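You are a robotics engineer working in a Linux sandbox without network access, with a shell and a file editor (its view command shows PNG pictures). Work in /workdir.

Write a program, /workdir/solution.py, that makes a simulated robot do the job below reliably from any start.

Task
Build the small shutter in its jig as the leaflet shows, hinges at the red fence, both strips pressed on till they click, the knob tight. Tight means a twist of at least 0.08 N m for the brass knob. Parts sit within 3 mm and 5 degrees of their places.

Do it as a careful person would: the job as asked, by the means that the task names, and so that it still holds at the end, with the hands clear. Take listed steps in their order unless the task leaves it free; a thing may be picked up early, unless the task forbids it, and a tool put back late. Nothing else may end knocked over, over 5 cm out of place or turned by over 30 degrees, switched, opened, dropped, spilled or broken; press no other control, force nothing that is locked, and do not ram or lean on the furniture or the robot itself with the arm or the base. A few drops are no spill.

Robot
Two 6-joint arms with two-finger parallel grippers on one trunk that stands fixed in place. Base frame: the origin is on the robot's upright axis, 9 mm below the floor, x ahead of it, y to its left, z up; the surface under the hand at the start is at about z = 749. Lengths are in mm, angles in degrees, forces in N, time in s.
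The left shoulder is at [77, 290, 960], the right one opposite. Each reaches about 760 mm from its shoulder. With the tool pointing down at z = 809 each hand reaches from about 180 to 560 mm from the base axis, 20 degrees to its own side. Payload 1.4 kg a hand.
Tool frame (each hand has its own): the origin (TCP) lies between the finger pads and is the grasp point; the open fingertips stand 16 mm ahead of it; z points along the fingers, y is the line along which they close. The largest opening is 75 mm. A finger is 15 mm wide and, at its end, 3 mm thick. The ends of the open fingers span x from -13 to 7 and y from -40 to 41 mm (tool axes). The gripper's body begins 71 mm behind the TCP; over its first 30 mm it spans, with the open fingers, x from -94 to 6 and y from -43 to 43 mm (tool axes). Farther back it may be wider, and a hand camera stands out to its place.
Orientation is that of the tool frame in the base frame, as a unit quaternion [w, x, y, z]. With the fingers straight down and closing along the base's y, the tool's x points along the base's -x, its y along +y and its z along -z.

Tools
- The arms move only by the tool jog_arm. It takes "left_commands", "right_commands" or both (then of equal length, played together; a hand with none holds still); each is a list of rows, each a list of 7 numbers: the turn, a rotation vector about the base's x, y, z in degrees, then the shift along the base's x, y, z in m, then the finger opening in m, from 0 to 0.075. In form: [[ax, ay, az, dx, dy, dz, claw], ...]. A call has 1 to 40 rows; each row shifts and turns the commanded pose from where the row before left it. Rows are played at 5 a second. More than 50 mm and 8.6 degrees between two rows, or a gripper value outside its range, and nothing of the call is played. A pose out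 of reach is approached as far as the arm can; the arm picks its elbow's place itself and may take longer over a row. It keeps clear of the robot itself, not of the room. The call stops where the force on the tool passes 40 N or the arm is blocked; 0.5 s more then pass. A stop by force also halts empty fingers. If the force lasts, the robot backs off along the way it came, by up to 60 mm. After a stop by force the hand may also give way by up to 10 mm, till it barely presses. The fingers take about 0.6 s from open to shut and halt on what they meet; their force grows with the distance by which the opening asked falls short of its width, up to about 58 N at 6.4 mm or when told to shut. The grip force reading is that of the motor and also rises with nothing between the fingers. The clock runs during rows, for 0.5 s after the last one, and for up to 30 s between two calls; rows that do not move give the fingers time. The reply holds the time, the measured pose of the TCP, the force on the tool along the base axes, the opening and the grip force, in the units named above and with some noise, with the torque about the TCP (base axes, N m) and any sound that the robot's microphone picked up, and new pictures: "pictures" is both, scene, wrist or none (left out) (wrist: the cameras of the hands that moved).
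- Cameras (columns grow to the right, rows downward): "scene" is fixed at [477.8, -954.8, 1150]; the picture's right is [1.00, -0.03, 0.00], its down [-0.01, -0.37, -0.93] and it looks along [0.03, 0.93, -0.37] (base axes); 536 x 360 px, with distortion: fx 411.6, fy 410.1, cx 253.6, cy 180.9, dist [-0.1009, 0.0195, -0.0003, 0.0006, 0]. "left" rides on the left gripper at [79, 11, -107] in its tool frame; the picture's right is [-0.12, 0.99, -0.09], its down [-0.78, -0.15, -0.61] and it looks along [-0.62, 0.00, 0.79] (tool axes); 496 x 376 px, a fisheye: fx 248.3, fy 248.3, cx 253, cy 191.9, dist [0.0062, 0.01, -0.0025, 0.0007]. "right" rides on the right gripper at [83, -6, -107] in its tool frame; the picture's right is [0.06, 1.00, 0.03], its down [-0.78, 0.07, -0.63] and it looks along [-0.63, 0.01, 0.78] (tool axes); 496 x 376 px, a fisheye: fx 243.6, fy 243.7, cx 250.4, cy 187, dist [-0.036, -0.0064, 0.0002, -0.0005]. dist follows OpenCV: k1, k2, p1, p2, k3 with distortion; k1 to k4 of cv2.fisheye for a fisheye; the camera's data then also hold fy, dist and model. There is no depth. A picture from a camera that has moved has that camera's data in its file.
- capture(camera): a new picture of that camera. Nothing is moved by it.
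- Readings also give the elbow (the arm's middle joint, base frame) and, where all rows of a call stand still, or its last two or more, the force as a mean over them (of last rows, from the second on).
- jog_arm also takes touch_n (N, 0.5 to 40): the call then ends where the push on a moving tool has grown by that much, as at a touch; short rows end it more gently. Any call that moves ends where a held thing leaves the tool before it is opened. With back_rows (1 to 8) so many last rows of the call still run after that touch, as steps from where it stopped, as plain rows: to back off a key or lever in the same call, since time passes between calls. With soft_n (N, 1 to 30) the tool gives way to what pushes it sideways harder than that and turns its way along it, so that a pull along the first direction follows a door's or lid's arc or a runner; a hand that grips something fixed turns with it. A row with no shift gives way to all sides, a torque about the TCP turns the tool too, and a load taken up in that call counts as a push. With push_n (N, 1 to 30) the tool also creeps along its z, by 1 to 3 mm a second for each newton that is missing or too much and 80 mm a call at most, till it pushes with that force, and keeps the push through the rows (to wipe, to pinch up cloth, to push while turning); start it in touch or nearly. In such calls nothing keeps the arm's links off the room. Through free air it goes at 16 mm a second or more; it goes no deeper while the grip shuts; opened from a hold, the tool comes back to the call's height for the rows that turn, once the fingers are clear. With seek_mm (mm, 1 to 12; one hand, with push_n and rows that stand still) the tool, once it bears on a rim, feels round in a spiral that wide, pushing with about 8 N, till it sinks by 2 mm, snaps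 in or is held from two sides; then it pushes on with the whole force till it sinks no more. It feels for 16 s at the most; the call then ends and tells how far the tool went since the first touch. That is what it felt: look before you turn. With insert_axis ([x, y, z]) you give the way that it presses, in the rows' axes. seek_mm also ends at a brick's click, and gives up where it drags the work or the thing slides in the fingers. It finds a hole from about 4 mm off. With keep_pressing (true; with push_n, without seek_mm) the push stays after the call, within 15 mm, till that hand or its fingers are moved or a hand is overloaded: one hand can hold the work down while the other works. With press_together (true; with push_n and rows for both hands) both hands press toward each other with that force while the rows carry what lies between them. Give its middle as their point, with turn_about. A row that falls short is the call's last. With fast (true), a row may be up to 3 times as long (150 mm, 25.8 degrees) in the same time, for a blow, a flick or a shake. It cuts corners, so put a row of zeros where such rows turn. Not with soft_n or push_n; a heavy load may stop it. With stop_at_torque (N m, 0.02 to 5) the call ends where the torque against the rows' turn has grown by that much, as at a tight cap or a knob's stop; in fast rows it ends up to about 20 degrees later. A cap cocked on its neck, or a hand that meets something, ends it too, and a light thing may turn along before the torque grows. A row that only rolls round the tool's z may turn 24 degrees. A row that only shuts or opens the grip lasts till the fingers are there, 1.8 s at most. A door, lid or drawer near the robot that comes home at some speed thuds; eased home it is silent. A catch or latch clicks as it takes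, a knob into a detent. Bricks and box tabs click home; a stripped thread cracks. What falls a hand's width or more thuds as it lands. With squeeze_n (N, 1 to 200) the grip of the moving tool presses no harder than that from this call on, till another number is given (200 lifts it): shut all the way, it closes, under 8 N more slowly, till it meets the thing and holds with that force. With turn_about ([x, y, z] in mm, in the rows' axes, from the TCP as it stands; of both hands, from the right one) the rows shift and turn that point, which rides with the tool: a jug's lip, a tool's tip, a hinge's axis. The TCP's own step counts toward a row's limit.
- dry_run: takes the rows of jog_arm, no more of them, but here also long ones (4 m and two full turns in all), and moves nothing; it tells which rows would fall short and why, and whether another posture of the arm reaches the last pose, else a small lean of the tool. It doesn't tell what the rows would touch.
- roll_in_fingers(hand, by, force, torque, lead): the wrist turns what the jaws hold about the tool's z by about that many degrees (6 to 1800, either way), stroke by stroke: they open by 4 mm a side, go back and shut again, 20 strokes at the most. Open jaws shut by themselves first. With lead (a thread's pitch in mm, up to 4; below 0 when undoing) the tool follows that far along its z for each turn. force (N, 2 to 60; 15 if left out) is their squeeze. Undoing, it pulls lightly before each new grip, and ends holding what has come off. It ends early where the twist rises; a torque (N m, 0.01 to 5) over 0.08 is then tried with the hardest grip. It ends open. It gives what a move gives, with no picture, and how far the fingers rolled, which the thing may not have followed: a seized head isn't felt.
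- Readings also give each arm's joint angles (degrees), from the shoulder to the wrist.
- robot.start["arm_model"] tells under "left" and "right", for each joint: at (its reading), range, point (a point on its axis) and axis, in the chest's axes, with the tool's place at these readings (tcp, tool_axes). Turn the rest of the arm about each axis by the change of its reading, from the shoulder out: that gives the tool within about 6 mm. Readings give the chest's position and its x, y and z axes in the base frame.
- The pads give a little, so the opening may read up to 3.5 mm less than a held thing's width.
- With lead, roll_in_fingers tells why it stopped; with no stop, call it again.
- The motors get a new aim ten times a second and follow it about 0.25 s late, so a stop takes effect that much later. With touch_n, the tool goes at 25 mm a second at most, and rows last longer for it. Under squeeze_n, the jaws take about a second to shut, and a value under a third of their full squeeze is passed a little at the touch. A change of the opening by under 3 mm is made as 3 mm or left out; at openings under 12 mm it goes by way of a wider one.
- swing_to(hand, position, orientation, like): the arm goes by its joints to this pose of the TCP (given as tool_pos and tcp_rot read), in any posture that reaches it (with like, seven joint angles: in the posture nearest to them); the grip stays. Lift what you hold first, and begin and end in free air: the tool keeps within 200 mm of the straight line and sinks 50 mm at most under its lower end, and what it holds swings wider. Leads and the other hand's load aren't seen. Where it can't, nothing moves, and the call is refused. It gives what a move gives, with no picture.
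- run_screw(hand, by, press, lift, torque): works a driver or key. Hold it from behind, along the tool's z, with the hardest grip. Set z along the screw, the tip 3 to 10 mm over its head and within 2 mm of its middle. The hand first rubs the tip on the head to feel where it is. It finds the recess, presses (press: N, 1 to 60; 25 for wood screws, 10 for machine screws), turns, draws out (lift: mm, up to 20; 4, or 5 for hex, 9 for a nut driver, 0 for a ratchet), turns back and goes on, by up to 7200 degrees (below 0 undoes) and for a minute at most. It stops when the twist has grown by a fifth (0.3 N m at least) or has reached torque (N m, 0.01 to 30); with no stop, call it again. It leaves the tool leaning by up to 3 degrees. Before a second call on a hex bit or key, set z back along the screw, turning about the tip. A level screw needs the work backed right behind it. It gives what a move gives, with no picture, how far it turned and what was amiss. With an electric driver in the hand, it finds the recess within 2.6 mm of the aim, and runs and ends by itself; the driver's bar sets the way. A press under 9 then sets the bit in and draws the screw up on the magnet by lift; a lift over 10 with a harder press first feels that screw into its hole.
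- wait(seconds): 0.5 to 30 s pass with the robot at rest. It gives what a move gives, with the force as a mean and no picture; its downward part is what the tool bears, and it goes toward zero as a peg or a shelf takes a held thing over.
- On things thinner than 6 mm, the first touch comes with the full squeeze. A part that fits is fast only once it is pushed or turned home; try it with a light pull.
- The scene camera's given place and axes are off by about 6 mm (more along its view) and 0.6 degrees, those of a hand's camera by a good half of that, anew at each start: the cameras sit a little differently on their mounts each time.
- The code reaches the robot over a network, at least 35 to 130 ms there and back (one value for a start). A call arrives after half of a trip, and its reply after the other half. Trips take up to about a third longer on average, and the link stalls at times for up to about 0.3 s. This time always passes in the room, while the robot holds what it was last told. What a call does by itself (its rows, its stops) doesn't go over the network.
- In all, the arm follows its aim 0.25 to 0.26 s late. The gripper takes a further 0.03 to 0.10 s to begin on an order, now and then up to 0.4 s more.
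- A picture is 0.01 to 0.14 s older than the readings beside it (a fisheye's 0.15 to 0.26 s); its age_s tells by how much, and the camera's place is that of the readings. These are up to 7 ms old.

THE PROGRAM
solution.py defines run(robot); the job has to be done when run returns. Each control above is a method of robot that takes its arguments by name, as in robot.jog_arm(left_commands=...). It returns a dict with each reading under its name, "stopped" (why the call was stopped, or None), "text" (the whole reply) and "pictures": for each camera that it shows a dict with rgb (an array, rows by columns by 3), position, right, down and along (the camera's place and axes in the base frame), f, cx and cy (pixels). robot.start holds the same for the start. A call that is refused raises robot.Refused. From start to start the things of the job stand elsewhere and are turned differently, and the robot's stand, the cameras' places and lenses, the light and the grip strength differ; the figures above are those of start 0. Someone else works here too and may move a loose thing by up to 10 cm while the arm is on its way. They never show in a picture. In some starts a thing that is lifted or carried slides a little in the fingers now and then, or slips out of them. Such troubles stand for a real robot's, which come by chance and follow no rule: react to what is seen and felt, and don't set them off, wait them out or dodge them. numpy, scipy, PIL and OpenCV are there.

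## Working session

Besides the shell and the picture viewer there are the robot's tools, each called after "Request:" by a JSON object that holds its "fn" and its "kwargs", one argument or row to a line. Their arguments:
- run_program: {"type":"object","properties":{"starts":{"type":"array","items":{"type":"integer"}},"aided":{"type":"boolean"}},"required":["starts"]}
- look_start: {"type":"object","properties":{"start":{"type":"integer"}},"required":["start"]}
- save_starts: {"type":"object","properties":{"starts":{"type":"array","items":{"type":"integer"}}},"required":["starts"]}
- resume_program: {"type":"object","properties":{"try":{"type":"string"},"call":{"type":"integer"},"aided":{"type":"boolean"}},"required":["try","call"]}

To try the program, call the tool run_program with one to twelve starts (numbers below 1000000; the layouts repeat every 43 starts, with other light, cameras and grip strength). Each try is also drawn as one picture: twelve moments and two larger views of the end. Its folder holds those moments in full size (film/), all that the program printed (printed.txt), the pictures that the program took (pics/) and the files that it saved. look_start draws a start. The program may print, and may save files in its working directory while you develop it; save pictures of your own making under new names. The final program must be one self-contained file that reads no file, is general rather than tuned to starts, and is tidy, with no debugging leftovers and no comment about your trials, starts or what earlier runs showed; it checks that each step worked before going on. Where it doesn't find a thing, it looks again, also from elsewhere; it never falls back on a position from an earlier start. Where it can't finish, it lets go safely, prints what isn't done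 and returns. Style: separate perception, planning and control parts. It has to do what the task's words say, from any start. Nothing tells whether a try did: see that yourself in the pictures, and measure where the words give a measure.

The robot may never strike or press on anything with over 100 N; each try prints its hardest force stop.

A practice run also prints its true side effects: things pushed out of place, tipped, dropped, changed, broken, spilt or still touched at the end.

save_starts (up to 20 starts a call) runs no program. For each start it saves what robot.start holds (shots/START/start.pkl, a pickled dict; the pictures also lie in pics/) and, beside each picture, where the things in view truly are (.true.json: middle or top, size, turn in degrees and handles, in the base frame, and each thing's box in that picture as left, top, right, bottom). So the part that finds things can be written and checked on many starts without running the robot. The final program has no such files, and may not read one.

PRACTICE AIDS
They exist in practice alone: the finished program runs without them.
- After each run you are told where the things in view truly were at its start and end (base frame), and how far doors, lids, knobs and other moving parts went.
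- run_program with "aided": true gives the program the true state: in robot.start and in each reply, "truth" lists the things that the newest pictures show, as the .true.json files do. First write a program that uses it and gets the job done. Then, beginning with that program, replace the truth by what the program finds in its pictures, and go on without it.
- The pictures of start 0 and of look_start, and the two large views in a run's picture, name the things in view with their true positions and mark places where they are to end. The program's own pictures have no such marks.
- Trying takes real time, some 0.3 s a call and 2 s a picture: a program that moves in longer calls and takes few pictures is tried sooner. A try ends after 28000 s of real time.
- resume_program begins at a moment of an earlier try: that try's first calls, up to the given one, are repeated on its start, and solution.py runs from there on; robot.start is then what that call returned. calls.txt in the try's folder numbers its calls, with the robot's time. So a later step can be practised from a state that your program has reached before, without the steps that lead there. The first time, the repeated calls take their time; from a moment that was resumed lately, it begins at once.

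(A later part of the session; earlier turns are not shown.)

View /workdir/view/a.png

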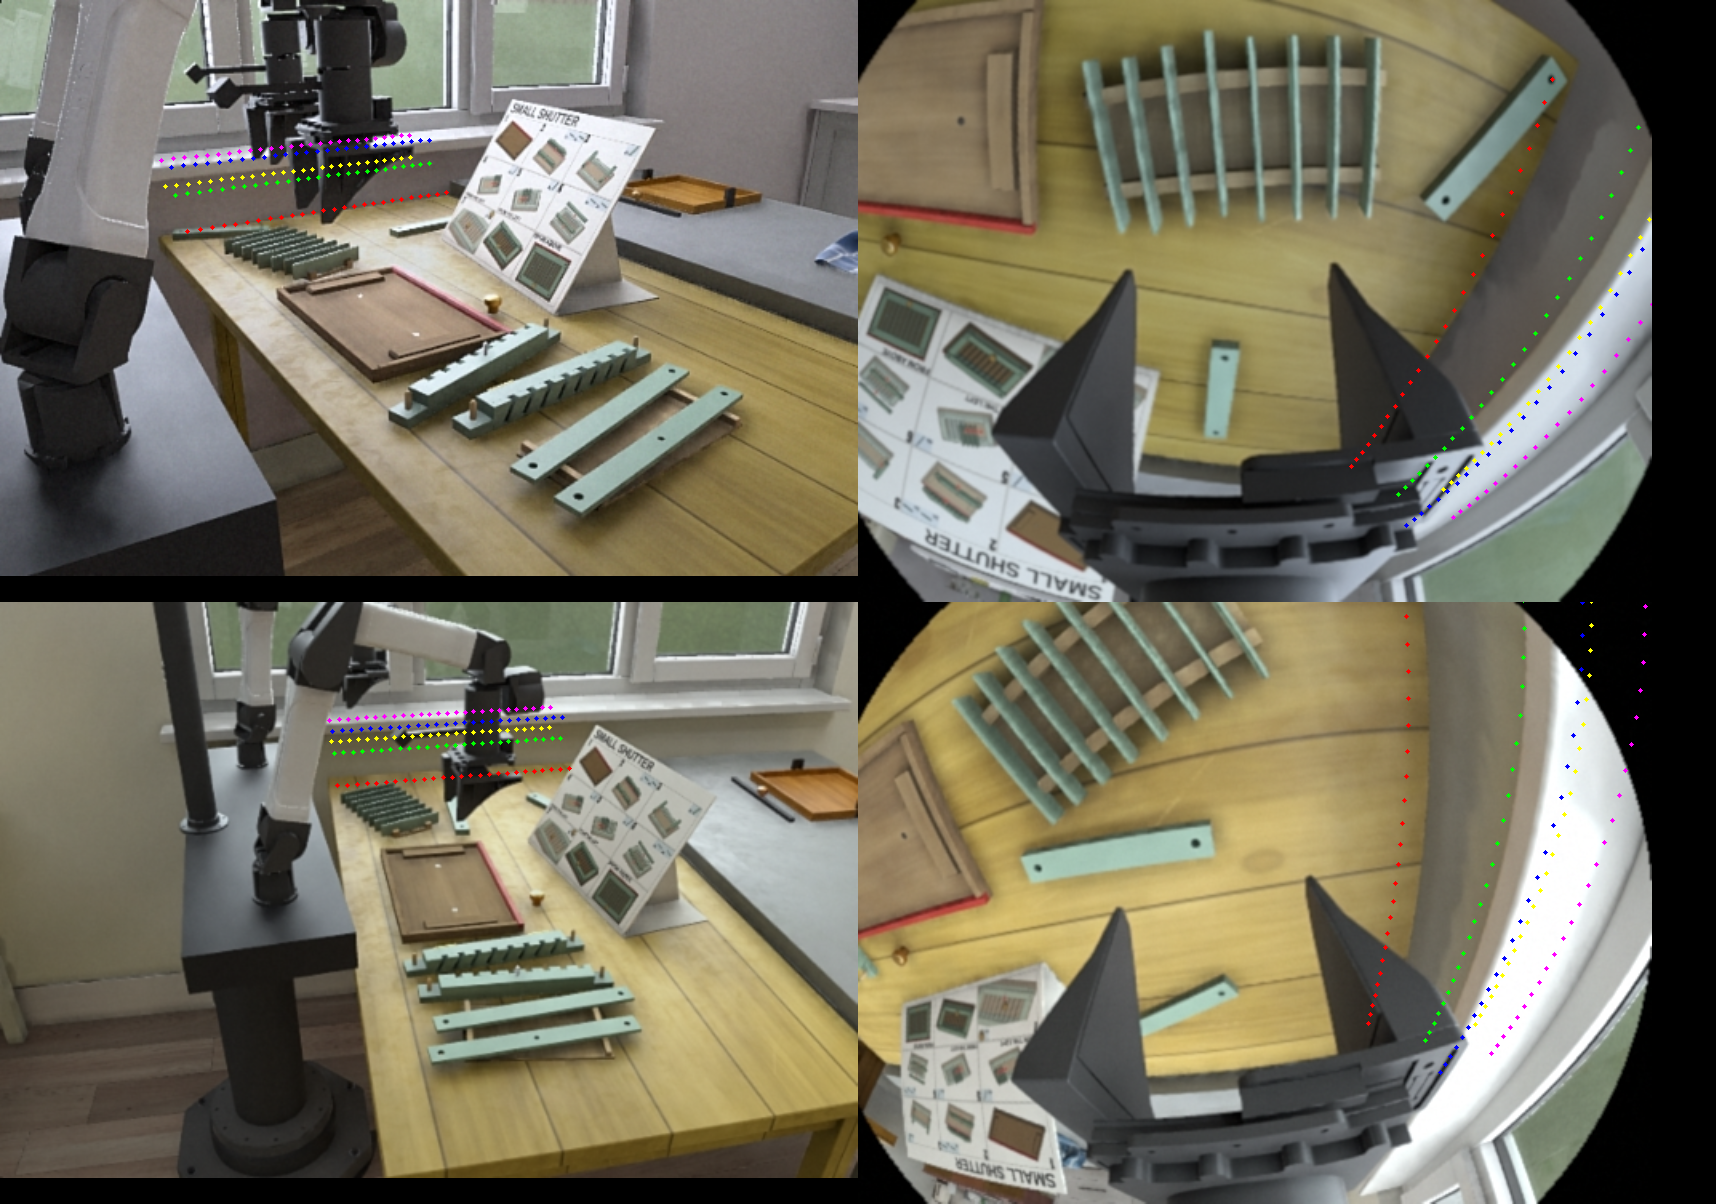

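```bash
cd /workdir; ls -la . src tools; wc -l src/*; cat src/a_geometry.py
```

```text
.:
total 463316
drwxr-xr-x  9 agent agent      4096 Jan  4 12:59 .
drwxr-xr-x 22 root  root       4096 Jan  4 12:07 ..
-rw-r--r--  1 agent agent 262616504 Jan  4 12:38 ba1.pkl
-rw-r--r--  1 agent agent 211663550 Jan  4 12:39 ba2.pkl
-rw-r--r--  1 agent agent     92980 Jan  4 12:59 camerr.pkl
drwxr-xr-x  2 agent agent      4096 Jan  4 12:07 pics
drwxr-xr-x 18 agent agent      4096 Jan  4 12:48 runs
drwxr-xr-x 50 agent agent      4096 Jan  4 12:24 shots
-rw-r--r--  1 agent agent      5063 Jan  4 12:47 solution.py
drwxr-xr-x  2 agent agent      4096 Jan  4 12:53 src
drwxr-xr-x  3 agent agent      4096 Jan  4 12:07 start0
drwxr-xr-x  2 agent agent      4096 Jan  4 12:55 tools
drwxr-xr-x  2 agent agent      4096 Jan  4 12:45 view

src:
total 60
drwxr-xr-x 2 agent agent  4096 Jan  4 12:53 .
drwxr-xr-x 9 agent agent  4096 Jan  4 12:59 ..
-rw-r--r-- 1 agent agent 16199 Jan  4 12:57 a_geometry.py
-rw-r--r-- 1 agent agent 24494 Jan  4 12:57 b_perception.py
-rw-r--r-- 1 agent agent 11888 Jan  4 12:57 c_finder.py

tools:
total 60
drwxr-xr-x 2 agent agent 4096 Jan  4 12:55 .
drwxr-xr-x 9 agent agent 4096 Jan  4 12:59 ..
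-rw-r--r-- 1 agent agent 5346 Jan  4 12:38 ba.py
-rw-r--r-- 1 agent agent 3865 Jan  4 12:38 ba1.py
-rw-r--r-- 1 agent agent 2803 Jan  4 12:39 ba2.py
-rw-r--r-- 1 agent agent 1114 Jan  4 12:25 cam.py
-rw-r--r-- 1 agent agent 2319 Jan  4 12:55 dev.py
-rw-r--r-- 1 agent agent  433 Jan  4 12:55 ed.py
-rw-r--r-- 1 agent agent 4253 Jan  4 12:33 explib.py
-rw-r--r-- 1 agent agent 2971 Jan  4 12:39 kin.py
-rw-r--r-- 1 agent agent 1059 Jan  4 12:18 mont.py
-rw-r--r-- 1 agent agent 1090 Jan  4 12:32 plot.py
-rw-r--r-- 1 agent agent  324 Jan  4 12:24 truth.py
  370 src/a_geometry.py
  462 src/b_perception.py
  216 src/c_finder.py
 1048 total
"""Builds the small shutter in its jig: stiles, cross rails, slats, strips, knob.

Parts of this file: geometry, perception, planning, control, and the job itself.
Lengths are in mm and angles in degrees. A pose is a 4 x 4 matrix, a twist is a shift and a rotation vector.
"""
import itertools
from types import SimpleNamespace

import cv2
import numpy as np
from scipy.spatial import ConvexHull
from scipy.spatial.transform import Rotation

HANDS = ('left', 'right')
OTHER = {'left': 'right', 'right': 'left'}
OPEN = 75.0

# ======================================================================================================================
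# Geometry: poses, the arms' kinematics and the shapes of things
# ======================================================================================================================


def shift(x=0.0, y=0.0, z=0.0):
    x, y, z = np.broadcast_arrays(x, y, z)
    pose = np.zeros(x.shape + (4, 4)) + np.eye(4)
    pose[..., 0, 3], pose[..., 1, 3], pose[..., 2, 3] = x, y, z
    return pose


def turn(axis, angle):
    angle = np.radians(angle)
    i, j = {'x': (1, 2), 'y': (2, 0), 'z': (0, 1)}[axis]
    pose = np.zeros(np.shape(angle) + (4, 4)) + np.eye(4)
    pose[..., i, i] = pose[..., j, j] = np.cos(angle)
    pose[..., j, i] = np.sin(angle)
    pose[..., i, j] = -pose[..., j, i]
    return pose


def inv(pose):
    return np.linalg.inv(pose)


def norm(vectors):
    return np.linalg.norm(vectors, axis=-1)


def unit(vectors):
    return vectors / (norm(vectors)[..., None] + 1e-12)


def apply(pose, points):
    return np.asarray(points) @ pose[:3, :3].T + pose[:3, 3]


def from_twist(twist):
    pose = shift(*twist[:3])
    pose[:3, :3] = Rotation.from_rotvec(twist[3:], degrees=True).as_matrix()
    return pose


def to_twist(pose):
    return np.r_[pose[:3, 3], Rotation.from_matrix(pose[:3, :3]).as_rotvec(degrees=True)]


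def adjoint(pose):
    """Carries a twist from a frame into that frame's parent."""
    matrix = np.zeros((6, 6))
    matrix[:3, :3] = matrix[3:, 3:] = pose[:3, :3]
    matrix[:3, 3:] = np.radians(np.cross(pose[:3, 3], pose[:3, :3].T).T)
    return matrix


SHOULDER = {'left': np.array([60.0, 300.0, 959.8]), 'right': np.array([60.0, -300.0, 959.8])}
SHOULDER_OUT, UPPER_ARM, FOREARM, ELBOW_OUT, WRIST = 20.0, 264.0, 245.0, 60.0, 73.7
TOOL = np.array([44.0, 0.0, 166.4])
JOINT_AXES = 'zyyyxz'
LINKS = [shift(SHOULDER_OUT), shift(z=UPPER_ARM), shift(-ELBOW_OUT, 0, FOREARM), shift(z=WRIST), shift(), shift(*TOOL)]
JOINT_LOW = np.array([-100.0, -40.0, 22.0, -83.0, -83.0, -113.0])
JOINT_HIGH = np.array([100.0, 110.0, 138.0, 83.0, 83.0, 113.0])


def joint_frames(hand, joints):
    """The frames of the six joints and, last, of the tool."""
    frames = [shift(*SHOULDER[hand])]
    for k, axis in enumerate(JOINT_AXES):
        frames.append(frames[-1] @ turn(axis, joints[..., k]) @ LINKS[k])
    return frames


def forward(hand, joints):
    return joint_frames(hand, np.asarray(joints, float))[-1]


def backward(hand, tool):
    """Joint angles for one or many tool poses; NaN where the arm is too short."""
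    wrist = tool[..., :3, 3] - tool[..., :3, :3] @ TOOL - SHOULDER[hand]
    swing = np.arctan2(wrist[..., 1], wrist[..., 0])
    axes = turn('z', -np.degrees(swing)) @ tool
    pitch = np.arctan2(axes[..., 0, 2], axes[..., 2, 2]) % (2 * np.pi)
    out = norm(wrist[..., :2]) - SHOULDER_OUT - WRIST * np.sin(pitch)
    up = wrist[..., 2] - WRIST * np.cos(pitch)
    lower = np.hypot(FOREARM, ELBOW_OUT)
    cosine = (out ** 2 + up ** 2 - UPPER_ARM ** 2 - lower ** 2) / (2 * UPPER_ARM * lower)
    bend = np.arccos(np.where(np.abs(cosine) <= 1, cosine, np.nan))
    lift = np.arctan2(out, up) - np.arctan2(lower * np.sin(bend), UPPER_ARM + lower * cosine)
    elbow = bend + np.arctan2(ELBOW_OUT, FOREARM)
    side = np.arcsin(np.clip(-axes[..., 1, 2], -1, 1))
    roll = np.arctan2(axes[..., 1, 0], axes[..., 1, 1])
    return np.degrees(np.stack([swing, lift, elbow, pitch - lift - elbow, side, roll], -1))


def joint_room(joints):
    """Degrees left to the nearest joint limit; below zero for a posture that the arm can't take."""
    return np.nan_to_num(np.minimum(joints - JOINT_LOW, JOINT_HIGH - joints).min(-1), nan=-99.0)


def joint_twists(frames):
    """The twist in the base frame that one degree of each joint makes."""
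    return np.array([adjoint(frame)[:, 3 + 'xyz'.index(axis)] for frame, axis in zip(frames, JOINT_AXES)]).T


def weight_torques(frames):
    """Roughly the torque in N m that the arm's own weight puts on each joint."""
    at = np.array([frame[:3, 3] for frame in frames])
    centres = np.vstack([(at[1:4] + at[2:5]) / 2, apply(frames[6], [[-44, 0, -136], [-30, 0, -90]])])
    weights = 9.81e-3 * np.array([1.2, 1.0, 0.45, 0.4, 0.8])
    torques = np.zeros(6)
    for k in range(1, 6):
        lever = weights[k - 1:] @ (centres[k - 1:] - at[k])
        torques[k] = frames[k][:2, 'xyz'.index(JOINT_AXES[k])] @ [-lever[1], lever[0]]
    return torques


WOOD, GREEN, RED, BRASS, STEEL, PAPER, DARK = range(7)
LIGHTNESS = np.array([0.0, 0.15, -0.3, 0.0, 0.0, 0.3, -1.5])
COOLNESS = np.array([-0.4, 0.12, -1.0, -0.6, 0.0, -0.03, 0.0])


class Shape:
    """A union of convex pieces, with sample points along the edges that a camera can see."""

    def __init__(self, half=(0, 0, 0)):
        self.half = np.array(half, float)
        self.corners, self.faces, self.material, self.creased, self.samples = [], [], [], [], []

    def hull(self, corners, material, creased=True):
        corners = np.array(list(corners), float)
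        self.corners.append(corners)
        self.faces.append(np.unique(ConvexHull(corners).equations.round(5), axis=0))
        self.material.append(material)
        self.creased.append(creased)

    def box(self, xs, ys, zs, material, creased=True):
        self.hull(itertools.product(xs, ys, zs), material, creased)

    def line(self, start, end, radius=0.0, material=-1):
        """Sample rows: point, tangent, radius of a rounded edge, material to one side (for holes), length."""
        start, end = np.array(start, float), np.array(end, float)
        length = norm(end - start)
        count = max(1, int(length / np.clip(length / 8, 3, 7)))
        points = start + np.outer((np.arange(count) + 0.5) / count, end - start)
        return np.c_[points, np.tile([*unit(end - start), radius, material, length], (count, 1))]

    def rounded(self, start, end, radius):
        self.samples += [self.line(start, end, radius), self.line(end, start, radius)]

    def rod(self, start, end, radius, material, outlined=True):
        across = np.linalg.svd([np.subtract(end, start)])[2][1:]
        ring = radius * turn('z', np.arange(8) * 45.0)[:, :2, 0] @ across
        self.hull(np.vstack([ring + start, ring + end]), material, creased=False)
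        if outlined:
            self.rounded(start, end, radius)

    def hole(self, x, radius):
        for ring, z in itertools.product(turn('z', np.arange(10) * 36.0), (0, 2 * self.half[2])):
            tangent = ring[:3, 1] if z else -ring[:3, 1]
            self.samples.append([[*(ring[:3, 0] * radius + [x, 0, z]), *-tangent, 0, DARK, 2 * radius]])

    def finish(self):
        """Finds the creases and puts the origin in the middle of the main body."""
        most = max(len(faces) for faces in self.faces)
        self.planes = np.array([np.resize(faces, (most, 4)) for faces in self.faces], np.float32)
        for corners, faces in itertools.compress(zip(self.corners, self.faces), self.creased):
            for one, two in itertools.combinations(faces, 2):
                ends = corners[np.abs(np.c_[corners, np.ones(len(corners))] @ np.c_[one, two]).max(1) < 0.01]
                if len(ends) == 2:
                    rows = self.line(*ends)
                    for a, b in ((one[:3], two[:3]), (two[:3], one[:3])):
                        beyond = 0.3 * unit(b - (a @ b) * a) - 0.03 * a
                        rows = rows[self.distance(rows[:, :3] + beyond) > 0]
                    self.samples.append(rows)
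        middle = np.array([0, 0, self.half[2]])
        self.samples = np.vstack(self.samples)
        self.samples[:, :3] -= middle
        self.corners = [corners - middle for corners in self.corners]
        self.planes[..., 3] += self.planes[..., :3] @ middle
        self.material = np.array(self.material)
        self.points = np.vstack(self.corners + [self.samples[:, :3]])
        self.low, self.high = self.points.min(0), self.points.max(0)
        return self

    def distance(self, points):
        """Signed distance of points from the shape, a little short near corners."""
        return (self.planes[..., :3] @ points.T.astype(np.float32) + self.planes[..., 3:]).max(1).min(0)

    def cast(self, origin, rays):
        """Which of the rays hit the shape, how far along, on which piece and on a face with which normal."""
        rays = np.where(rays == 0, 1e-9, rays)
        ends = (np.array([self.low, self.high]) - origin)[:, None] / rays
        index = np.flatnonzero(np.maximum(ends.min(0).max(1), 0) < ends.max(0).min(1))
        rate = self.planes[..., :3] @ rays[index].T.astype(np.float32) + np.float32(1e-12)
        along = -(self.planes @ np.r_[origin, 1]).astype(np.float32)[..., None] / rate
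        entries = np.where(rate < 0, along, -np.inf)
        entry = entries.max(1)
        entry[(entry < 0) | (entry > np.where(rate > 0, along, np.inf).min(1))] = np.inf
        hit = np.flatnonzero(np.isfinite(entry.min(0)))
        piece = entry.argmin(0)[hit]
        return index[hit], entry[piece, hit], piece, self.planes[piece, entries[piece, :, hit].argmax(1), :3]


# The kit at its nominal size. Long parts lie along their x. The jig's y points to the red fence.
JIG_FLOOR, JIG_RIM = 10.0, 19.8
STILE_Y, STILE_TOP, LAP_TOP, DOWEL_X, DOWEL_TOP, STUD_TOP = 81.4, 29.8, 14.2, 138.65, 35.7, 45.5
SLOT_MOUTHS = -90.85 + 28.11 * np.arange(8)
SLOT_LEAN = 28.0
RACK_PITCH, RACK_FLOOR, REST_TOP = 30.2, 5.7, 13.0


def stile_shape(hinged):
    shape = Shape((155, 15.5, STILE_TOP / 2))
    inner = -1 if hinged else 1
    slotted = (6.7 * inner, 15.5 * inner)
    shape.box((-122.1, 122.1), (-15.5 * inner, slotted[0]), (0, STILE_TOP), GREEN)
    shape.box((-122.1, 122.1), slotted, (0, 3.5), GREEN)
    slope = np.tan(np.radians(SLOT_LEAN))
    walls = [[(-122.1, 3.5), (-122.1, STILE_TOP)]]
    for mouth, side in itertools.product(SLOT_MOUTHS, (-1, 1)):
        walls.append([(mouth + side * width - slope * depth, STILE_TOP - depth)
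                      for width, depth in ((5.3, 0), (3.25, 5.5), (3.25, STILE_TOP - 3.5))])
    walls.append([(122.1, 3.5), (122.1, STILE_TOP)])
    for left, right in zip(walls[::2], walls[1::2]):
        shape.hull([(x, y, z) for x, z in left + right for y in slotted], GREEN)
    for end in (-1, 1):
        shape.box((122.1 * end, 155 * end), (-15.5, 15.5), (0, LAP_TOP), GREEN)
        shape.rod((DOWEL_X * end, 0, LAP_TOP), (DOWEL_X * end, 0, DOWEL_TOP - 1), 3.8, WOOD)
        if hinged:
            shape.rod((62 * end, 18.5, 27), (103 * end, 18.5, 27), 3.0, BRASS, outlined=False)
            shape.box((62 * end, 103 * end), (15, 17), (12, 30.3), BRASS, creased=False)
    if not hinged:
        shape.rod((0, 0, STILE_TOP), (0, 0, STUD_TOP), 2.5, STEEL, outlined=False)
    return shape.finish()


def bar_shape(half, holes):
    shape = Shape(half)
    shape.box((-half[0], half[0]), (-half[1], half[1]), (0, 2 * half[2]), GREEN)
    for x, radius in holes:
        shape.hole(x, radius)
    return shape.finish()


def slat_shape():
    shape = Shape((73.6, 2.5, 14))
    arc = [(2.5 * np.cos(a), 11.5 + 2.5 * np.sin(a)) for a in np.radians([0, 40, 75, 105, 140, 180])]
    section = [(y, 14 + z) for y, z in arc] + [(-y, 14 - z) for y, z in arc]
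    shape.hull([(x, y, z) for x in (-73.6, 73.6) for y, z in section], GREEN, creased=False)
    for z in (2.5, 25.5):
        shape.rounded((-73.6, 0, z), (73.6, 0, z), 2.5)
    for x, (one, two) in itertools.product((-73.6, 73.6), zip(section, np.roll(section, 1, 0))):
        shape.samples.append(shape.line((x, *one), (x, *two)))
    return shape.finish()


def knob_shape():
    shape = Shape((13.5, 13.5, 13))
    ring = turn('z', np.arange(12) * 30.0)[:, :3, 0]
    shape.hull(np.vstack([ring * r + [0, 0, z] for r, z in ((9, 16.6), (12.6, 18.5), (13.6, 21), (12.6, 23.5), (9, 25.4), (3, 26))]), BRASS, creased=False)
    shape.rod((0, 0, 0), (0, 0, 17), 9.0, BRASS)
    for spoke in turn('z', np.arange(24) * 15.0):
        shape.rounded(*apply(spoke, [[9, -0.5, 21], [9, 0.5, 21]]), 4.5)
    return shape.finish()


def jig_shape():
    shape = Shape((167.2, 109, 0))
    shape.box((-167.2, 167.2), (-109, 109), (0, JIG_FLOOR), WOOD)
    fence = [(0, JIG_FLOOR), (0, JIG_RIM - 3), (2.9, JIG_RIM), (11.6, JIG_RIM), (11.6, JIG_FLOOR)]
    for side in (-1, 1):
        shape.hull([(x, side * (97.4 + d), z) for x in (-167.2, 167.2) for d, z in fence], RED if side > 0 else WOOD)
        shape.hull([(side * (155.6 + d), y, z) for y in (-97.4, 97.4) for d, z in fence], WOOD)
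        shape.hull([(side * x, end * (65.5 - d), z) for x in (125.8, 151.3) for end in (-1, 1) for d, z in fence[:3]],
                   WOOD)
    return shape.finish()


def stand_shape(half, floor, bars, top):
    """A plate with two bars across the parts that it carries."""
    shape = Shape((*half, 0))
    shape.box((-half[0], half[0]), (-half[1], half[1]), (0, floor), WOOD)
    for side in (-1, 1):
        shape.box(np.multiply(bars, side), (-half[1], half[1]), (floor, top), WOOD)
    return shape.finish()


def leaflet_shape(half_width):
    """The leaning card and its prop; the origin is the middle of its foot."""
    shape = Shape((half_width, 0, 0))
    profile = np.array([(0, 0), (0.58, 1.28), (0.93, 0)]) * half_width
    shape.hull([(x, y, z) for x in (-half_width, half_width) for y, z in profile], PAPER)
    return shape.finish()


FINGER_OUTLINE = np.array([(6.4, 23.1, -50.5), (6.1, 14.85, -29.8), (5.9, 7.6, -11.9), (5.8, 2.75, 15.7),
                           (4.6, 0.6, 16.4), (-5.55, 0.4, 16.1), (-18.2, 0.37, 1.85), (-45, 2.1, -28.15)])
FINGERTIP = 16.0


def finger_shape(side):
    """One finger in tool axes, with its pad at y = 0."""
    shape = Shape()
    levels = [(FINGERTIP, -5.7, 3), (-12, -31, 7.6), (-29, -50, 15), (-40, -95, 20), (-52, -95, 24), (-71, -95, 26)]
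    for pair in zip(levels, levels[1:]):
        shape.hull([(x, y * side, z) for z, back, thick in pair for x in (back, 6) for y in (0, thick)], DARK)
    return shape.finish()


def palm_shape():
    """The gripper's body and its camera, in the tool frame."""
    shape = Shape()
    shape.box((-95, 9), (-45, 45), (-90, -56), DARK)
    shape.box((-76, -12), (-32, 32), (-200, -90), DARK)
    shape.box((-12, 70), (-10, 10), (-116, -100), DARK)
    shape.box((66, 100), (-24, 24), (-124, -92), DARK)
    return shape.finish()


def link_shape(xs, ys, zs):
    shape = Shape()
    shape.box(xs, ys, zs, DARK)
    return shape.finish()


SHAPES = {
    'hinged stile': stile_shape(True),
    'studded stile': stile_shape(False),
    'cross rail': bar_shape((96.9, 15.75, 7.55), [(-STILE_Y, 4.1), (STILE_Y, 4.1)]),
    'two-hole strip': bar_shape((155, 15.5, 3.5), [(-DOWEL_X, 4.1), (DOWEL_X, 4.1)]),
    'three-hole strip': bar_shape((155, 15.5, 3.5), [(-DOWEL_X, 4.1), (DOWEL_X, 4.1), (0, 3.2)]),
    'slat': slat_shape(),
    'knob': knob_shape(),
    'jig': jig_shape(),
    'rack': stand_shape((48.5, 118), RACK_FLOOR, (35, 48.5), 16.5),
    'rest': stand_shape((114, 57), 4, (105, 114), REST_TOP),
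    'leaflet': leaflet_shape(230),
}
FINGERS = {side: finger_shape(side) for side in (-1, 1)}
PALM = palm_shape()
WRIST_MOTORS = link_shape((-92, 35), (-36, 36), (-105, 35))
FOREARM_TUBE = link_shape((-32, 32), (-35, 35), (-FOREARM - 30, 30))
CHEST = link_shape((-100, 135), (-410, 410), (870, 925))


def hand_bodies(tool, gap):
    return [(FINGERS[side], tool @ shift(y=side * gap / 2)) for side in (-1, 1)] + [(PALM, tool)]


def arm_bodies(frames, gap):
    """The shapes and poses of a hand and of the links behind it."""
    return hand_bodies(frames[6], gap) + [(WRIST_MOTORS, frames[4]), (FOREARM_TUBE, frames[3])]
```

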